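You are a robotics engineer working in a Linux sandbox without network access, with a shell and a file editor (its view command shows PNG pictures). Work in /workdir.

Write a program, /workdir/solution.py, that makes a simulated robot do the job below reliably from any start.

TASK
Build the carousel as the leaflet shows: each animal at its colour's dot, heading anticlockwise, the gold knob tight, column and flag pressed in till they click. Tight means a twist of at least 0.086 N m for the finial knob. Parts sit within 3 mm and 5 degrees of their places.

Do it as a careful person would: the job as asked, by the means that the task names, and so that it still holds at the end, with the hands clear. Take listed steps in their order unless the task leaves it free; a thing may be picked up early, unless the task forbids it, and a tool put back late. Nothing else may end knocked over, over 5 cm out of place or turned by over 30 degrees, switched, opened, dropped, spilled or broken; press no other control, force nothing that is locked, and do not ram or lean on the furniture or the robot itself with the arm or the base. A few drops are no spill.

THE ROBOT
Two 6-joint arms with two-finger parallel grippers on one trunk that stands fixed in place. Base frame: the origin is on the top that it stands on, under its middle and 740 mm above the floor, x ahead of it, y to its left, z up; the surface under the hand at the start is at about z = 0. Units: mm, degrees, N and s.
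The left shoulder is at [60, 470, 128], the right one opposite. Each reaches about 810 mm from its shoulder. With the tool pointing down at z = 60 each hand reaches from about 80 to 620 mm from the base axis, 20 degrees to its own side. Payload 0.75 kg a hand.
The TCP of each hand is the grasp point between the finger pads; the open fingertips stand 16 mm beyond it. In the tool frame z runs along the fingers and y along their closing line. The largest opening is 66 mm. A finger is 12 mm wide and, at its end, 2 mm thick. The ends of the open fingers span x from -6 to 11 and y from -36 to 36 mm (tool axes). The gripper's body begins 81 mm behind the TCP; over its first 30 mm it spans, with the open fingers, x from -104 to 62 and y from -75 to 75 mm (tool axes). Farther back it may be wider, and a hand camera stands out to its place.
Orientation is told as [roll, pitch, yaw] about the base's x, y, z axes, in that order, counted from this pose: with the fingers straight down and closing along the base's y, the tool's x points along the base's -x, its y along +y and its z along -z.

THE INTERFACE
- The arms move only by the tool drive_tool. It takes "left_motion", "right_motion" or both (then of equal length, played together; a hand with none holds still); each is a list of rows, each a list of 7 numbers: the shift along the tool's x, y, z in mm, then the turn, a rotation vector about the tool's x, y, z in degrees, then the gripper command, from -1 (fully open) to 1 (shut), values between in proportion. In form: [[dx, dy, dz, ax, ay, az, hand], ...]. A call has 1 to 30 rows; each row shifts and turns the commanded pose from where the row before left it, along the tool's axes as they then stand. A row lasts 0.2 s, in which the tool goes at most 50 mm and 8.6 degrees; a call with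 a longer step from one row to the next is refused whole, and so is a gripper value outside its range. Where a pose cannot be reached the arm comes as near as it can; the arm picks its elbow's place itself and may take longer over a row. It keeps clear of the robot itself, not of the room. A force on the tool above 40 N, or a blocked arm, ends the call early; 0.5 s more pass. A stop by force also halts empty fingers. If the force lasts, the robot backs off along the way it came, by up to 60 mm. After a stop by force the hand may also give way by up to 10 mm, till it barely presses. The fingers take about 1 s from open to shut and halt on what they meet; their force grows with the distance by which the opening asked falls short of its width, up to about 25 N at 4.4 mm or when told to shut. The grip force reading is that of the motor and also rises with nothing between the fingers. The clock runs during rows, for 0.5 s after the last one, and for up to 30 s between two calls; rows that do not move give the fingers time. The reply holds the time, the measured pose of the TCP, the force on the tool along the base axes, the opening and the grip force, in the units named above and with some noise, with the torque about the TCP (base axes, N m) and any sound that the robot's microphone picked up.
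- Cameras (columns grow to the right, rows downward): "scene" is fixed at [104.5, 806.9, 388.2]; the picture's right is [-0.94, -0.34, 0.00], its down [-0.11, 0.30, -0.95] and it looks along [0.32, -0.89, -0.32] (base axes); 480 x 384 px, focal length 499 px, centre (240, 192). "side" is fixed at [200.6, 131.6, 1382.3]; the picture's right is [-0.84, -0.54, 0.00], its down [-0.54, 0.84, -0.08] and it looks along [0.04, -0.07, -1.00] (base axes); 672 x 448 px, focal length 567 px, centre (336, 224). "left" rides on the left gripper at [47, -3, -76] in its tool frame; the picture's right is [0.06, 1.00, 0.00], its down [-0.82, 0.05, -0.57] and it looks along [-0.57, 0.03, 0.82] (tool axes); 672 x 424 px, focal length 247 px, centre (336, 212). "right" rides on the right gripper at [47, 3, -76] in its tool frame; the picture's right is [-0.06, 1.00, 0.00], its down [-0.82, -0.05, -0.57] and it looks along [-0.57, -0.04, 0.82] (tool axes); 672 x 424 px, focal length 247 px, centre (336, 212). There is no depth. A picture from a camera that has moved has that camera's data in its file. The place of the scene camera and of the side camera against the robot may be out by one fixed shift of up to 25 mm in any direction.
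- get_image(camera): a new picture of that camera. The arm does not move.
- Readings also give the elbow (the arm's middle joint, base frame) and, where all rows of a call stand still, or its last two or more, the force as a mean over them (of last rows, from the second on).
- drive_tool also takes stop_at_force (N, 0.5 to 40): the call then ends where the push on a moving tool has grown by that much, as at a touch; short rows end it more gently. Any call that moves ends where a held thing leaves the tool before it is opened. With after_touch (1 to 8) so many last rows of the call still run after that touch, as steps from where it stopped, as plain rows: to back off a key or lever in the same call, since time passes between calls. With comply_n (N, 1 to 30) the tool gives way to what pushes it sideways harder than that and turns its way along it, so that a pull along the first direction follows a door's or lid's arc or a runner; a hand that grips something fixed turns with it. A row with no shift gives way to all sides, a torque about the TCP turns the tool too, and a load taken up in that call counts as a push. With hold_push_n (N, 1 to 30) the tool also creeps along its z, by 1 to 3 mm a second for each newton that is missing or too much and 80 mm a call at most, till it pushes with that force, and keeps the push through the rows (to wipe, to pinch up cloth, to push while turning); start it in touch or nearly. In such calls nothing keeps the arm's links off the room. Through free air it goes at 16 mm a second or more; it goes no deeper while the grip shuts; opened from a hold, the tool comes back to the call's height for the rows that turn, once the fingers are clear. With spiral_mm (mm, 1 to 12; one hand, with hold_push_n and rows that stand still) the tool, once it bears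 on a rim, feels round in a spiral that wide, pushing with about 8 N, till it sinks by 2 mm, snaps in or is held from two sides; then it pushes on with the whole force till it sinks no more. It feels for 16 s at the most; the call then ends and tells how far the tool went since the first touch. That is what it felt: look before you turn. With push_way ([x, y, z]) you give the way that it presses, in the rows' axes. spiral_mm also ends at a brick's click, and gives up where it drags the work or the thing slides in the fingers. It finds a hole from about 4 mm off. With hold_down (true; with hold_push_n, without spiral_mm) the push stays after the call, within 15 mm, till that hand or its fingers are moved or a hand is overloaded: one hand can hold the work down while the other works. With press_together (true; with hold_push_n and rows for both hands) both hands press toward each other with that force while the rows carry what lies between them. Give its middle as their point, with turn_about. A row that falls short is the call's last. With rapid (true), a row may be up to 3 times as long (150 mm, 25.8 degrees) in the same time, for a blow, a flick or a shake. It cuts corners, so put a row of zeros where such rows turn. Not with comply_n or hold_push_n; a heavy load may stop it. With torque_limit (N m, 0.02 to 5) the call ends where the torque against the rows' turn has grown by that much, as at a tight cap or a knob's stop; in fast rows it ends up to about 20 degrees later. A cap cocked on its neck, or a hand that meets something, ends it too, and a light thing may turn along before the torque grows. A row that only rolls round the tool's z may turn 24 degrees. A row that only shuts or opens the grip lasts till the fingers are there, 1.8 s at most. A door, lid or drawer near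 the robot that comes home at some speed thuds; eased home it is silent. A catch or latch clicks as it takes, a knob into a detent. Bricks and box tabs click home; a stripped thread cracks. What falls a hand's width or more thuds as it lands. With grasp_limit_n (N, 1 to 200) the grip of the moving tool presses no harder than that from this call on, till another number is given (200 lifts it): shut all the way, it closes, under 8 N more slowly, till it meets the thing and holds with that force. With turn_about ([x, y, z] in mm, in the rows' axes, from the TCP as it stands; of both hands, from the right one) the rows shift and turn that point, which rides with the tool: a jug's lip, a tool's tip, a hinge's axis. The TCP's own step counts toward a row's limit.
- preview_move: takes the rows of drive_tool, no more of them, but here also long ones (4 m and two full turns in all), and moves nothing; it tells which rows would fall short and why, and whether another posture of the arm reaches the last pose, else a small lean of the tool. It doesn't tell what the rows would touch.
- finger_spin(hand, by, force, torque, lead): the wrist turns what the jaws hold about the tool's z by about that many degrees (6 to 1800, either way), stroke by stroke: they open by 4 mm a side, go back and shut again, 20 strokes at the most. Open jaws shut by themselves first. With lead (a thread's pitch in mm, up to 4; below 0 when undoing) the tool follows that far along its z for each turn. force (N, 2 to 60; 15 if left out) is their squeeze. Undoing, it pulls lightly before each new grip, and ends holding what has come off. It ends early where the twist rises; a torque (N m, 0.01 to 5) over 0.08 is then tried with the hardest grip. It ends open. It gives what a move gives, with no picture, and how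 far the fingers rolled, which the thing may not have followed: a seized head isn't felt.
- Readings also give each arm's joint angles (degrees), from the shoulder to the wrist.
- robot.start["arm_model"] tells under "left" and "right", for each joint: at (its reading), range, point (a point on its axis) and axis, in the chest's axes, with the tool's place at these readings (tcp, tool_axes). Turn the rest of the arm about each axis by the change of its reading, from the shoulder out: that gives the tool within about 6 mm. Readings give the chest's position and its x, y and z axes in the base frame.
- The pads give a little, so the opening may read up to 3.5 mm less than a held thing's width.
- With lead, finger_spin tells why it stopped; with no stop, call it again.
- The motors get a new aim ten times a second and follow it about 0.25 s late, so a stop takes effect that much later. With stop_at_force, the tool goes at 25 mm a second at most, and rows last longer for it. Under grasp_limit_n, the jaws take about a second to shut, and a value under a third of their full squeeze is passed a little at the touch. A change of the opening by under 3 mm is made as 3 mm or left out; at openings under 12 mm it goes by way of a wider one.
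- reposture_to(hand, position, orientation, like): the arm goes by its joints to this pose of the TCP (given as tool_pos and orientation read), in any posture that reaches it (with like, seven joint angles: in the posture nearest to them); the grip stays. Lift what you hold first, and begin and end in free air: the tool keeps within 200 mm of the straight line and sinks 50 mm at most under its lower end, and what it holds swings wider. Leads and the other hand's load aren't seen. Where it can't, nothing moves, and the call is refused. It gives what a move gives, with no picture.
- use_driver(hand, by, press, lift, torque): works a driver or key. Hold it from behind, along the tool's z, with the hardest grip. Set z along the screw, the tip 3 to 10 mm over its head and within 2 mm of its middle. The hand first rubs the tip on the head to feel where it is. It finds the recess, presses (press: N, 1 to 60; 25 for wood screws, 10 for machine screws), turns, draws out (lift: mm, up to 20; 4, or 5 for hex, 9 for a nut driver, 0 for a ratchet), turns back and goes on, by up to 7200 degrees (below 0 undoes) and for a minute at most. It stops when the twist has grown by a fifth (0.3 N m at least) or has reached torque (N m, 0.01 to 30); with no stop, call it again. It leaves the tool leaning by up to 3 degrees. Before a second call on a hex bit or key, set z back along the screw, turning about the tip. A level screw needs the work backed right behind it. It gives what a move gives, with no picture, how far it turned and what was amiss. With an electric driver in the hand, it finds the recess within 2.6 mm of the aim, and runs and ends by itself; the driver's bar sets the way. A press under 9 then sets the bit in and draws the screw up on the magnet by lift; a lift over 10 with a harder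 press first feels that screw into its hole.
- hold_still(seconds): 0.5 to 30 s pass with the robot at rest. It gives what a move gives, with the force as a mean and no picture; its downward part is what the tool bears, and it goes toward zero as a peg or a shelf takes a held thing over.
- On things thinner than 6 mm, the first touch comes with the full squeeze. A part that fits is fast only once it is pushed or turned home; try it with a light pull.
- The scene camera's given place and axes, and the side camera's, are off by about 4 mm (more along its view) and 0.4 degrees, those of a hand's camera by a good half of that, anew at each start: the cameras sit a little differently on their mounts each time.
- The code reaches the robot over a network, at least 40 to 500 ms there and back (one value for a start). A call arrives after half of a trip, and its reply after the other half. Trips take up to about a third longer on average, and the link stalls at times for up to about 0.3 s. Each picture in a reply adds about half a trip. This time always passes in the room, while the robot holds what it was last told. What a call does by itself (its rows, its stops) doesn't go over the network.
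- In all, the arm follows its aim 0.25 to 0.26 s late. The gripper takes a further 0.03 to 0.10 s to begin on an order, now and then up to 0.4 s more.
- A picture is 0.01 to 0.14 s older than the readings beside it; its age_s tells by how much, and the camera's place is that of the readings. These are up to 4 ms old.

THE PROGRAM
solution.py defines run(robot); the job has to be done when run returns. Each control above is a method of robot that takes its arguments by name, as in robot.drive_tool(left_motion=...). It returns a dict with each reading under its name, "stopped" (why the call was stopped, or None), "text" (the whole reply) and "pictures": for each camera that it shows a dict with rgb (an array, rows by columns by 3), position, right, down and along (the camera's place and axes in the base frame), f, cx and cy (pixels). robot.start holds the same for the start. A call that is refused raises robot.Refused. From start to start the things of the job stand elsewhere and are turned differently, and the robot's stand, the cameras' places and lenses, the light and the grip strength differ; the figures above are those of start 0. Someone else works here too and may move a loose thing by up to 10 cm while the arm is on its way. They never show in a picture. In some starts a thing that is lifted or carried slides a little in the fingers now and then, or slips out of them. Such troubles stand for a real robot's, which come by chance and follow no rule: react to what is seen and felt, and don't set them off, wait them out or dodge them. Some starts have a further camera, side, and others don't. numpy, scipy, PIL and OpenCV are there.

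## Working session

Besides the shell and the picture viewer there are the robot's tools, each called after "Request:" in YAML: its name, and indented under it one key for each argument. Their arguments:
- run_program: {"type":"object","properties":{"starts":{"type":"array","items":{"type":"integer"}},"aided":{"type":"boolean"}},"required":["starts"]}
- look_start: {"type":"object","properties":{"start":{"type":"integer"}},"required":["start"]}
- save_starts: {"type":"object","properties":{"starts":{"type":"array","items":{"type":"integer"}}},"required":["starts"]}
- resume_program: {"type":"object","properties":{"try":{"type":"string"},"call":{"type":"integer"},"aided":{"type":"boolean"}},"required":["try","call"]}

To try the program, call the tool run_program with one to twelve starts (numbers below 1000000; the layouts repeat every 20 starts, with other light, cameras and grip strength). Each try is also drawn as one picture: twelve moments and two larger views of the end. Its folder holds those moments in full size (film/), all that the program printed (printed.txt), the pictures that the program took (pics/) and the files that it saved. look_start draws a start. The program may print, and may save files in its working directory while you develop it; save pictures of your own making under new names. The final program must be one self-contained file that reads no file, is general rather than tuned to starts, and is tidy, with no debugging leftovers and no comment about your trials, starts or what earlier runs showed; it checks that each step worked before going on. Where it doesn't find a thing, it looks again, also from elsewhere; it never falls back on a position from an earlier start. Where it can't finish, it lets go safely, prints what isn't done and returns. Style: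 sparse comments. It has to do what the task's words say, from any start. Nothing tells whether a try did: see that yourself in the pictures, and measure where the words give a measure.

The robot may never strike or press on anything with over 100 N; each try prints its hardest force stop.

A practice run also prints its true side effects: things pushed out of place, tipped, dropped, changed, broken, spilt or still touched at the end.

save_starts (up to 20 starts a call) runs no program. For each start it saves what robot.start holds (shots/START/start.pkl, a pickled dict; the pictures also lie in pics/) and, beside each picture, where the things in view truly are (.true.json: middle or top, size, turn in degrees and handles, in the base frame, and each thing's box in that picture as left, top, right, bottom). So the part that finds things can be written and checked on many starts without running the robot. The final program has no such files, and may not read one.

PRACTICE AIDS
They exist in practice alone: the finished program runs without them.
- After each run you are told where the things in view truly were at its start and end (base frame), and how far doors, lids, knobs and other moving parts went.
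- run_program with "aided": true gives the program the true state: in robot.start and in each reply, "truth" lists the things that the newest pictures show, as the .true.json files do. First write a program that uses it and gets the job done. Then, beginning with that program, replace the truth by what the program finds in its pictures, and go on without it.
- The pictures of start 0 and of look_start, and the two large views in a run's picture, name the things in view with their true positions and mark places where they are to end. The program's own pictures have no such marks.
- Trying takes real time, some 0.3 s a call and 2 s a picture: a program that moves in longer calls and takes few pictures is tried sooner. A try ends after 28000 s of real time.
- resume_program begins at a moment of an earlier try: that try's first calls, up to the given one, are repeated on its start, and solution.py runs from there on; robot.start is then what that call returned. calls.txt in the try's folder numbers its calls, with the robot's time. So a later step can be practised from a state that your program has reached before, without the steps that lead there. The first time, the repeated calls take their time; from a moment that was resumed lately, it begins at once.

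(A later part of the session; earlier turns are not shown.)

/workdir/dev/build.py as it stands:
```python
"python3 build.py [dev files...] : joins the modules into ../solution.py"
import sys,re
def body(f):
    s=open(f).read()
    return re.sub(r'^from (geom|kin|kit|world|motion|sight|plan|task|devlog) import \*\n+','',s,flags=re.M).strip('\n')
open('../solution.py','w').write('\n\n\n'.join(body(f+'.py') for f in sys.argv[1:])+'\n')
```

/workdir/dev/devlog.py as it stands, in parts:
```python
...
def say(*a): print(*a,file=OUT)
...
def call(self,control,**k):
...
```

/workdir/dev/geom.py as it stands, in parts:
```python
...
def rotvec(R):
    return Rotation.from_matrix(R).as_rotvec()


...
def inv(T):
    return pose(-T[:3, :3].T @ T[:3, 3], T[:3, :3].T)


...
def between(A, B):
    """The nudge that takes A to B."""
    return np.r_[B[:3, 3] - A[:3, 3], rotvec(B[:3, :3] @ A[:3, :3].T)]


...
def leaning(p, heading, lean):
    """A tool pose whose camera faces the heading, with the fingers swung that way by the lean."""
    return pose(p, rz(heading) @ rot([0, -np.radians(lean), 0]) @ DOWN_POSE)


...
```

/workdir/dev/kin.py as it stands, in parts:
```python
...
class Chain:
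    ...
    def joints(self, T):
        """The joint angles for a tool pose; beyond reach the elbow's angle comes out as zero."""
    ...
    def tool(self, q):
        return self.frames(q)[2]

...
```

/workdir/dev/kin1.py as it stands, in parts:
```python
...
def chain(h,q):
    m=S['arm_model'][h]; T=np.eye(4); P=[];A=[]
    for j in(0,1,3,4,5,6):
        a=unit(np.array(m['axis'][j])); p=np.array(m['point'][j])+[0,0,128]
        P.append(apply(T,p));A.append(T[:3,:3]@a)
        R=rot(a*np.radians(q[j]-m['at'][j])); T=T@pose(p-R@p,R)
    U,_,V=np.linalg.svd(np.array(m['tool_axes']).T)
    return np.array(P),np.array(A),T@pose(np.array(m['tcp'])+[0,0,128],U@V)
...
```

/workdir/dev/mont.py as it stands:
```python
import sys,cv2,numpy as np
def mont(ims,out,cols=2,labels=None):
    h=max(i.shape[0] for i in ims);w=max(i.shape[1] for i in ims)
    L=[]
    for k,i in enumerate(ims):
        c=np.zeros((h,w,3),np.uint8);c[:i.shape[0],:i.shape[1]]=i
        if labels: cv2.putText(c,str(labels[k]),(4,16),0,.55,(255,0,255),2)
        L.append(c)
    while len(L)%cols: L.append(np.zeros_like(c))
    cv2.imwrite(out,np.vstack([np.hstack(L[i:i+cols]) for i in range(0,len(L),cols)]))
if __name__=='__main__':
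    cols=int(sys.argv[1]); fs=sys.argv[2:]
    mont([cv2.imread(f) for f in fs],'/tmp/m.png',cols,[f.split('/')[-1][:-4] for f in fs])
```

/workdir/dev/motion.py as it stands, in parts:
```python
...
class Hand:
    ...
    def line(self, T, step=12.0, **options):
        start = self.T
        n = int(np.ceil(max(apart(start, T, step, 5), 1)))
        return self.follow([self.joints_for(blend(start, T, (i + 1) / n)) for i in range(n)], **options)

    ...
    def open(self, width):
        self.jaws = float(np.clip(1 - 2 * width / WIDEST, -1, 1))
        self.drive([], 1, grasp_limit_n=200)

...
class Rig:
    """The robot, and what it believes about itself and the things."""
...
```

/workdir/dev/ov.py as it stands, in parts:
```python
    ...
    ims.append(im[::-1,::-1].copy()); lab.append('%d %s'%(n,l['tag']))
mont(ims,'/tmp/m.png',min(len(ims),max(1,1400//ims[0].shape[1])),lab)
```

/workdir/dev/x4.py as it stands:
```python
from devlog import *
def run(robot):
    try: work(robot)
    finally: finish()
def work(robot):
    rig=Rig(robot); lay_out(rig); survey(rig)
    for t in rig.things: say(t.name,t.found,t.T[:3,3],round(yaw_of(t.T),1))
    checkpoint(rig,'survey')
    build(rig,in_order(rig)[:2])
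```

```bash
cd /workdir/dev
cat > x5.py <<'E'
from devlog import *
def run(robot):
    rig=Rig(robot); L,R=rig.hands; D=[]
    T={L:leaning([330,150,190],-50,30),R:leaning([330,-20,190],60,30)}
    L.line(T[L]); R.line(T[R])
    def rec(tag):
        l=rig.last; D.append((tag,l['time'],[(h.chain.joints(h.command),h.q,np.array(l[h.name+'_joint angles']),h.tool.read,h.force) for h in rig.hands]))
    def step(d):
        k={}
        for h in rig.hands:
            C=h.chain.tool(h.chain.joints(h.command)+np.radians(d)); X=inv(h.command)@C; h.command=C
            k[h.name+'_motion']=[[float(v) for v in (*X[:3,3],*np.degrees(rotvec(X[:3,:3])),-1)]]
        rig.call('drive_tool',**k); rec('step')
        for s in(0.5,1,2): rig.call('hold_still',seconds=s); rec('wait')
    for i in range(12): rig.call('hold_still',seconds=0.5+2*(i>7)); rec('rest')
    w=np.array([.5,1,.6,.4,.5,.5])*[1,1,-1,1,1,-1]
    for s in [-2,-1]+[.3]*10+[-.3]*10+[.15]*0+[2,.1,.1,.1,-1,-.5,-.5,-.1,-.1,2.2,-2.2,2.2,-2.2,1.1,0,1.5,-1.3,0]: step(w*s)
    pickle.dump(D,open('d.pkl','wb')); say({k:v for k,v in rig.last.items() if k!='truth'})
E
python3 build.py geom kin kit world motion sight plan task devlog x5
```

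```text
(no output)
```

Request:
run_program:
  starts: [0]
  aided: true

```text
start 0: the program ran to its end; ended at 326 s after 174 calls; force stops 0; side effects: none; picture: runs/010_start0/film.png
truly, at the start (base frame, mm): carousel plinth middle [298.0, 32.0, 20.0], turned 169.0 degrees; wooden elephant middle [254.0, 356.0, 37.0], turned -92.0 degrees; wooden tiger middle [249.0, 250.0, 37.0], turned -92.0 degrees; wooden turtle middle [319.0, 355.0, 33.0], turned -92.0 degrees; wooden tapir middle [314.0, 244.0, 36.0], turned -92.0 degrees; striped pole middle [405.0, 383.0, 63.0], turned 178.0 degrees; striped pole middle [403.0, 327.0, 63.0], turned 178.0 degrees; striped pole middle [400.0, 271.0, 63.0], turned 178.0 degrees; striped pole middle [398.0, 215.0, 63.0], turned 178.0 degrees; carousel canopy middle [354.0, -298.0, 24.0], turned -177.0 degrees; centre column middle [251.0, -185.0, 82.0], turned -97.0 degrees; finial knob middle [223.0, -262.0, 16.0], turned 173.0 degrees; pennant flag middle [224.0, -347.0, 28.0], turned -97.0 degrees; carousel parts tray middle [332.0, 302.0, 13.0], turned -92.0 degrees; carousel parts tray middle [323.0, -274.0, 10.0], turned -97.0 degrees; carousel leaflet middle [595.0, 15.0, 133.0], turned -91.0 degrees
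truly, at the end (base frame, mm): carousel plinth middle [298.0, 32.0, 20.0], turned 169.0 degrees; wooden elephant middle [254.0, 356.0, 37.0], turned -92.0 degrees; wooden tiger middle [249.0, 250.0, 37.0], turned -92.0 degrees; wooden turtle middle [319.0, 355.0, 33.0], turned -92.0 degrees; wooden tapir middle [314.0, 244.0, 36.0], turned -92.0 degrees; striped pole middle [405.0, 383.0, 63.0], turned 178.0 degrees; striped pole middle [403.0, 327.0, 63.0], turned 178.0 degrees; striped pole middle [400.0, 271.0, 63.0], turned 178.0 degrees; striped pole middle [398.0, 215.0, 63.0], turned 178.0 degrees; carousel canopy middle [354.0, -298.0, 24.0], turned -177.0 degrees; centre column middle [251.0, -185.0, 82.0], turned -97.0 degrees; finial knob middle [223.0, -262.0, 16.0], turned 173.0 degrees; pennant flag middle [224.0, -347.0, 28.0], turned -97.0 degrees; carousel parts tray middle [332.0, 302.0, 13.0], turned -92.0 degrees; carousel leaflet middle [595.0, 15.0, 133.0], turned -91.0 degrees; carousel parts tray middle [323.0, -274.0, 10.0], turned -97.0 degrees
```

```bash
cd /workdir/dev; export OMP_NUM_THREADS=1 OPENBLAS_NUM_THREADS=1; cat ../runs/010_start0/out.txt | cut -c1-1500; cat > k3.py <<'E'
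from off import *
D=pickle.load(open('../runs/010_start0/d.pkl','rb'))
for h in(0,1):
    r=[d[2][h] for d in D if d[0]=='rest']
    print('rest q',np.degrees([x[1]-r[0][1] for x in r]).T); print('joint read',np.array([x[2]-r[0][2] for x in r]).T)
    print('pose sd',np.std([between(r[0][3],x[3])*[1,1,1,57.3,57.3,57.3] for x in r],0))
W,H=1500,230; ims=[]
for j in range(6):
    im=np.full((H,W,3),255,np.uint8)
    t=np.array([d[1] for d in D])
    for h in(0,1):
        c=np.degrees([d[2][h][0][j] for d in D]); q=np.degrees([d[2][h][1][j] for d in D]); jr=np.array([d[2][h][2][[0,1,3,4,5,6][j]] for d in D])*(-1 if j in(0,5) else 1)
        jr=jr-np.mean(jr-q); lo,hi=c.min()-.3,c.max()+.3
        for v,col in((c,(0,0,0)),(q,(0,0,255)),(jr,(255,0,0))):
            P=np.c_[h*W/2+(t-t[0])/(t[-1]-t[0])*(W/2-10),H-(v-lo)/(hi-lo)*H].astype(np.int32); cv2.polylines(im,[P],False,col,1,cv2.LINE_AA)
        cv2.putText(im,'J%d span %.1f'%(j+1,hi-lo),(h*W//2+5,15),0,.5,(0,100,0))
    ims.append(im)
cv2.imwrite('/tmp/m.png',np.vstack(ims))
E
python3 k3.py
```

```text
{'stopped': None, 'text': 'time: 326.2\nleft_tool_pos: [322.2, 150.4, 197.0]\nleft_orientation: [-0.2, -31.8, -51.2]\nleft_contact_force: [1.3, -0.3, -1.0]\nleft_mean force: [1.15, -1.08, -0.1]\nleft_wrist_torque: [0.0, 0.04, -0.03]\nleft_opening: 66.1\nleft_grip_force: 0.1\nleft_joint angles: [50.3, -8.3, 0.0, 111.1, 1.0, 45.5, -1.5]\nleft_elbow: [70.1, 458.1, 433.0]\nright_tool_pos: [335.1, -28.8, 200.3]\nright_orientation: [-0.4, -31.3, 59.0]\nright_contact_force: [0.7, 1.0, -0.5]\nright_mean force: [0.39, 0.79, -0.38]\nright_wrist_torque: [0.0, 0.01, 0.0]\nright_opening: 66.1\nright_grip_force: 0.0\nright_joint angles: [58.0, 11.7, 0.0, 85.8, 0.1, 51.3, -0.9]\nright_elbow: [123.0, -369.2, 409.9]\nchest position: [0.1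, 0.1, 127.9]\nchest axes: [[1.0, 0.0, 0.0], [0.0, 1.0, 0.0], [0.0, 0.0, 1.0]]', 'time': 326.2, 'left_tool_pos': [322.2, 150.4, 197.0], 'left_orientation': [-0.2, -31.8, -51.2], 'left_contact_force': [1.3, -0.3, -1.0], 'left_mean force': [1.15, -1.08, -0.1], 'left_wrist_torque': [0.0, 0.04, -0.03], 'left_opening': 66.1, 'left_grip_force': 0.1, 'left_joint angles': [50.3, -8.3, 0.0, 111.1, 1.0, 45.5, -1.5], 'left_elbow': [70.1, 458.1, 433.0], 'right_tool_pos': [335.1, -28.8, 200.3], 'right_orientation': [-0.4, -31.3, 59.0], 'right_contact_force': [0.7, 1.0, -0.5], 'right_mean force': [0.39, 0.79, -0.38], 'right_wrist_torque': [0.0, 0.01, 0.0], 'right_opening': 66.1, 'right_grip_force': 0.0, 'right_joint angles': [58.0, 11.7, 0.0, 85.8, 0.1, 51.3, -0.9], 'right_
rest q [[ 0.   -0.    0.01  0.02  0.    0.01 -0.    0.02  0.04  0.11  0.12  0.12]
 [ 0.   -0.03 -0.04 -0.11 -0.13 -0.15 -0.16 -0.17 -0.25 -0.27 -0.35 -0.37]
 [ 0.    0.01  0.03  0.12  0.12  0.12  0.11  0.12  0.16  0.13  0.19  0.11]
 [ 0.    0.   -0.01 -0.01  0.07  0.06  0.07  0.05  0.04 -0.15 -0.15 -0.15]
 [ 0.    0.02  0.02 -0.1  -0.09 -0.07 -0.05 -0.05 -0.11 -0.06 -0.14 -0.04]
 [ 0.   -0.    0.01  0.03 -0.13 -0.12 -0.14 -0.1  -0.09  0.11  0.13  0.13]]
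joint read [[ 0.   0.   0.   0.   0.   0.  -0.1 -0.1 -0.1 -0.1 -0.1 -0.1]
 [ 0.   0.  -0.1 -0.1 -0.1 -0.1 -0.2 -0.2 -0.3 -0.3 -0.4 -0.4]
 [ 0.   0.   0.   0.   0.   0.   0.   0.   0.   0.   0.   0. ]
 [ 0.   0.   0.   0.1  0.1  0.1  0.1  0.1  0.1  0.1  0.2  0.2]
 [ 0.   0.   0.   0.   0.   0.   0.   0.   0.   0.   0.   0. ]
 [ 0.   0.  -0.1 -0.1 -0.1 -0.1 -0.1 -0.1 -0.1 -0.1 -0.2 -0.2]
 [ 0.   0.   0.   0.   0.  -0.1 -0.1 -0.1 -0.1 -0.1 -0.1 -0.1]]
pose sd [0.04 0.29 0.6  0.1  0.05 0.04]
rest q [[ 0.   -0.01 -0.04 -0.06 -0.07 -0.07 -0.08 -0.08 -0.08 -0.09 -0.06 -0.07]
 [ 0.   -0.04 -0.03 -0.07 -0.14 -0.17 -0.22 -0.3  -0.39 -0.47 -0.57 -0.6 ]
 [ 0.    0.03  0.03  0.06  0.16  0.16  0.17  0.26  0.24  0.31  0.38  0.35]
 [ 0.    0.01  0.03  0.04  0.04  0.05  0.05  0.06  0.06  0.07 -0.01 -0.01]
 [ 0.    0.    0.01  0.01 -0.12 -0.09 -0.05 -0.16 -0.05 -0.14 -0.22 -0.15]
 [ 0.   -0.02 -0.06 -0.07 -0.08 -0.09 -0.1  -0.11 -0.1  -0.12  0.04  0.04]]
joint read [[ 0.   0.   0.   0.   0.   0.   0.   0.   0.  -0.1 -0.1 -0.1]
 [ 0.   0.  -0.1 -0.1 -0.1 -0.2 -0.2 -0.3 -0.3 -0.4 -0.5 -0.6]
 [ 0.   0.   0.   0.   0.   0.   0.   0.   0.   0.   0.   0. ]
 [ 0.   0.1  0.1  0.2  0.2  0.2  0.3  0.3  0.3  0.3  0.3  0.4]
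 [ 0.   0.   0.   0.   0.   0.   0.   0.   0.   0.   0.   0. ]
 [ 0.  -0.1 -0.1 -0.1 -0.1 -0.1 -0.1 -0.1 -0.1 -0.2 -0.2 -0.2]
 [ 0.   0.   0.   0.   0.   0.   0.   0.   0.  -0.1 -0.1 -0.1]]
pose sd [0.15 0.51 1.13 0.13 0.07 0.04]
```

View /tmp/m.png

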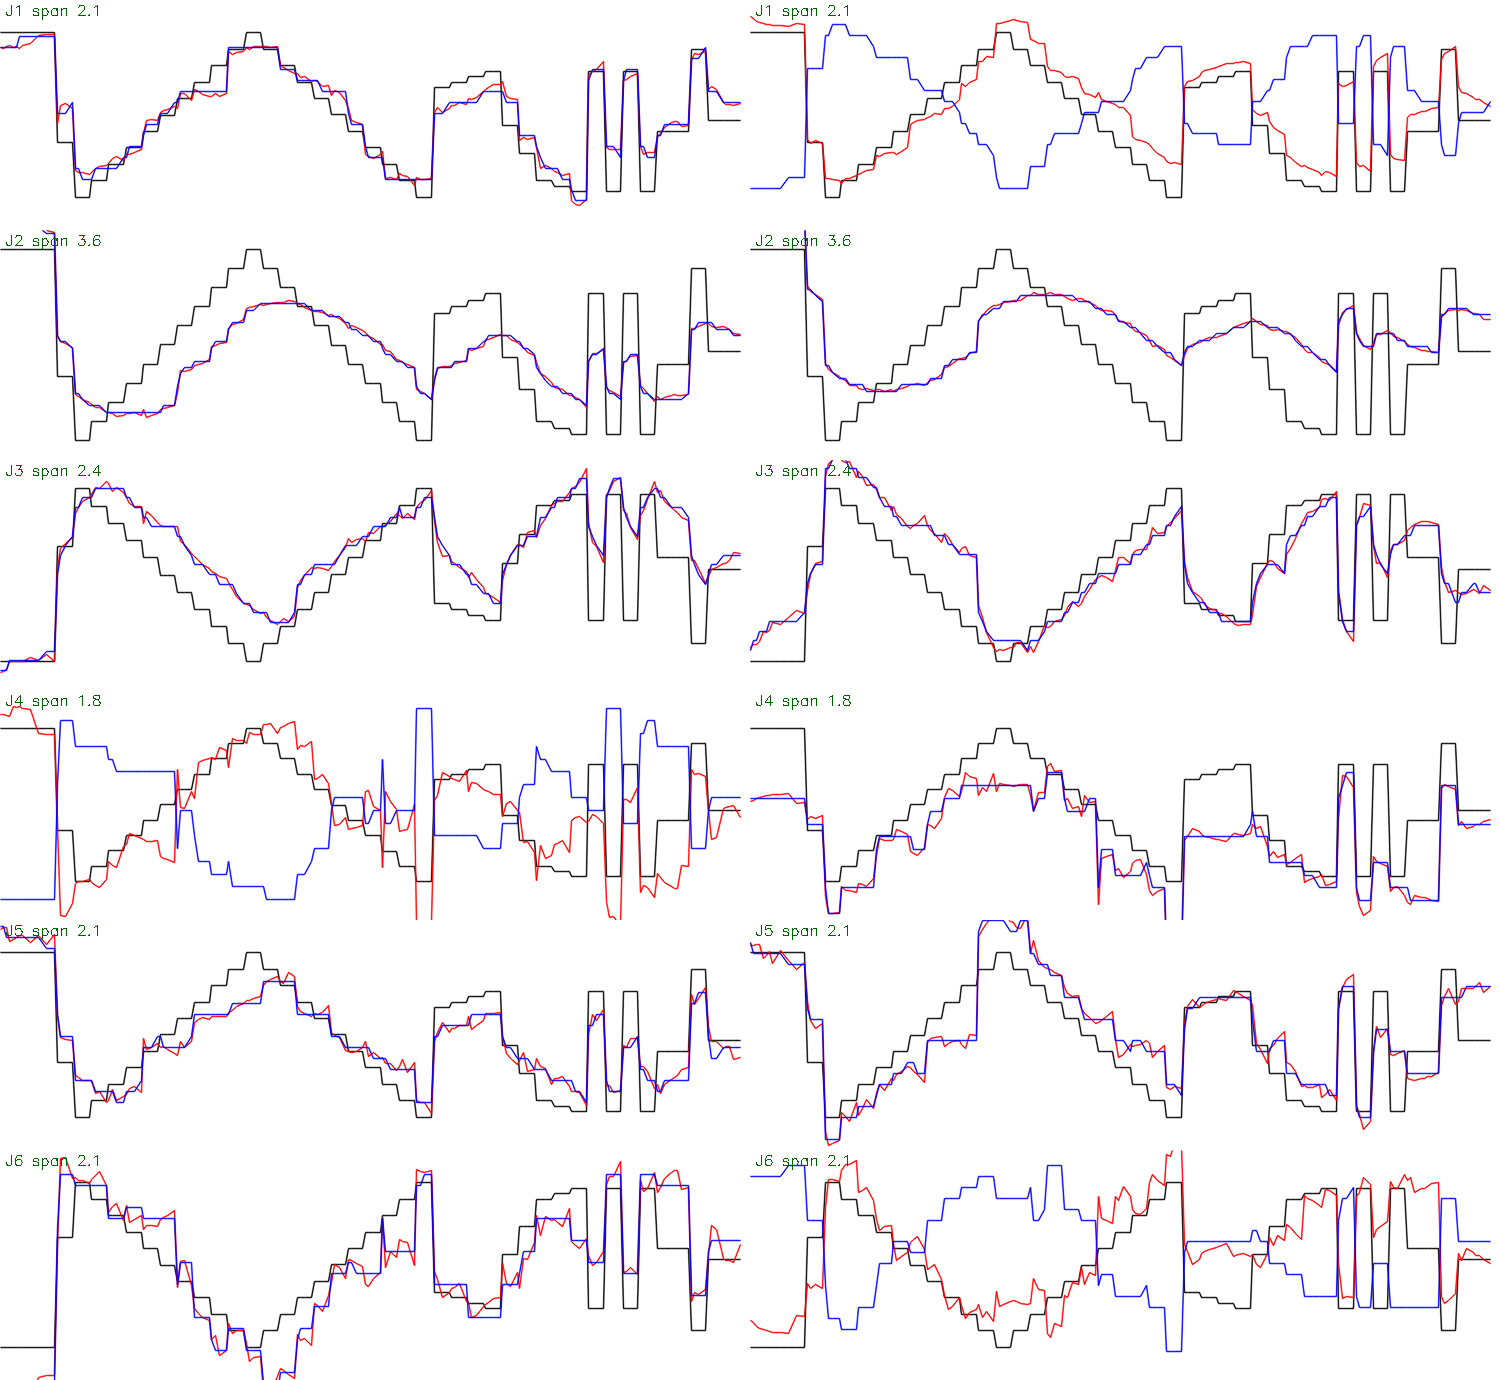

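```bash
cd /workdir; ls -la dev runs; wc -l dev/*.py
```

```text
dev:
total 264
drwxr-xr-x 2 agent agent  4096 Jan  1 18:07 .
drwxr-xr-x 7 agent agent  4096 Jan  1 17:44 ..
-rw-r--r-- 1 agent agent   332 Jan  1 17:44 build.py
-rw-r--r-- 1 agent agent   860 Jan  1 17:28 d1.py
-rw-r--r-- 1 agent agent   717 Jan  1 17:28 d2.py
-rw-r--r-- 1 agent agent  1191 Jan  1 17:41 d3.py
-rw-r--r-- 1 agent agent  4186 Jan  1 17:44 devlog.py
-rw-r--r-- 1 agent agent  2836 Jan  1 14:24 explore_base.py
-rw-r--r-- 1 agent agent   636 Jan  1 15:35 g1.py
-rw-r--r-- 1 agent agent   302 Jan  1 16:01 g2.py
-rw-r--r-- 1 agent agent   438 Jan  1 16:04 g3.py
-rw-r--r-- 1 agent agent   558 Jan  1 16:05 g4.py
-rw-r--r-- 1 agent agent  9025 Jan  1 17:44 geom.py
-rw-r--r-- 1 agent agent   739 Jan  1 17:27 k1.py
-rw-r--r-- 1 agent agent   412 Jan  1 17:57 k2.py
-rw-r--r-- 1 agent agent  1042 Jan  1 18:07 k3.py
-rw-r--r-- 1 agent agent  2138 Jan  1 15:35 kin.py
-rw-r--r-- 1 agent agent  2276 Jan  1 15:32 kin1.py
-rw-r--r-- 1 agent agent   680 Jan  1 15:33 kin2.py
-rw-r--r-- 1 agent agent  7732 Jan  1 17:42 kit.py
-rw-r--r-- 1 agent agent  5844 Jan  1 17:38 kit_v1.py
-rw-r--r-- 1 agent agent   630 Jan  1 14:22 mont.py
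-rw-r--r-- 1 agent agent 14979 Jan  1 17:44 motion.py
-rw-r--r-- 1 agent agent 14118 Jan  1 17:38 motion_v1.py
-rw-r--r-- 1 agent agent  3431 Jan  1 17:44 off.py
-rw-r--r-- 1 agent agent   877 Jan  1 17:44 ov.py
-rw-r--r-- 1 agent agent  2643 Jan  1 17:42 p1.py
-rw-r--r-- 1 agent agent   663 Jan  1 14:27 pl1.py
-rw-r--r-- 1 agent agent  3159 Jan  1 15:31 pl2.py
-rw-r--r-- 1 agent agent  1662 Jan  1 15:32 pl3.py
-rw-r--r-- 1 agent agent  4150 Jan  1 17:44 plan.py
-rw-r--r-- 1 agent agent  4079 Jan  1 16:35 refine.py
-rw-r--r-- 1 agent agent  5002 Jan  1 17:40 sight.py
-rw-r--r-- 1 agent agent  4034 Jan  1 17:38 sight_v1.py
-rw-r--r-- 1 agent agent 14162 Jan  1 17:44 task.py
-rw-r--r-- 1 agent agent  4037 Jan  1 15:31 vis0.py
-rw-r--r-- 1 agent agent 15262 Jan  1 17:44 world.py
-rw-r--r-- 1 agent agent 15021 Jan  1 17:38 world_v1.py
-rw-r--r-- 1 agent agent  3056 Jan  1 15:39 x1.py
-rw-r--r-- 1 agent agent  3480 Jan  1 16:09 x2.py
-rw-r--r-- 1 agent agent  1346 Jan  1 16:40 x3.py
-rw-r--r-- 1 agent agent   281 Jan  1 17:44 x4.py
-rw-r--r-- 1 agent agent  1077 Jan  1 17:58 x5.py
-rw-r--r-- 1 agent agent   690 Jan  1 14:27 zoom.py

runs:
total 60
drwxr-xr-x 15 agent agent 4096 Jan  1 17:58 .
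drwxr-xr-x  7 agent agent 4096 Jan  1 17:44 ..
drwxr-xr-x  4 agent agent 4096 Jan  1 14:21 002_start0
drwxr-xr-x  4 agent agent 4096 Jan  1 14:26 003_start0
drwxr-xr-x  4 agent agent 4096 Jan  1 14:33 004_start0
drwxr-xr-x  4 agent agent 4096 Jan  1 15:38 005_start0
drwxr-xr-x  4 agent agent 4096 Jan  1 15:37 005_start25
drwxr-xr-x  4 agent agent 4096 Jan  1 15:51 006_start0
drwxr-xr-x  4 agent agent 4096 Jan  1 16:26 007_start0
drwxr-xr-x  4 agent agent 4096 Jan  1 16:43 008_start1
drwxr-xr-x  4 agent agent 4096 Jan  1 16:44 008_start10
drwxr-xr-x  4 agent agent 4096 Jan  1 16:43 008_start11
drwxr-xr-x  4 agent agent 4096 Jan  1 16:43 008_start7
drwxr-xr-x  4 agent agent 4096 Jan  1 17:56 009_start0
drwxr-xr-x  4 agent agent 4096 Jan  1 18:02 010_start0
     6 dev/build.py
    11 dev/d1.py
    14 dev/d2.py
    22 dev/d3.py
    73 dev/devlog.py
    55 dev/explore_base.py
    11 dev/g1.py
     8 dev/g2.py
     7 dev/g3.py
    12 dev/g4.py
   248 dev/geom.py
    13 dev/k1.py
     7 dev/k2.py
    18 dev/k3.py
    45 dev/kin.py
    41 dev/kin1.py
    14 dev/kin2.py
   156 dev/kit.py
   124 dev/kit_v1.py
    13 dev/mont.py
   336 dev/motion.py
   316 dev/motion_v1.py
    62 dev/off.py
    17 dev/ov.py
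    41 dev/p1.py
    14 dev/pl1.py
    60 dev/pl2.py
    36 dev/pl3.py
    83 dev/plan.py
    64 dev/refine.py
   106 dev/sight.py
    92 dev/sight_v1.py
   340 dev/task.py
    73 dev/vis0.py
   356 dev/world.py
   348 dev/world_v1.py
    51 dev/x1.py
    57 dev/x2.py
    27 dev/x3.py
     9 dev/x4.py
    18 dev/x5.py
    12 dev/zoom.py
  3416 total
```

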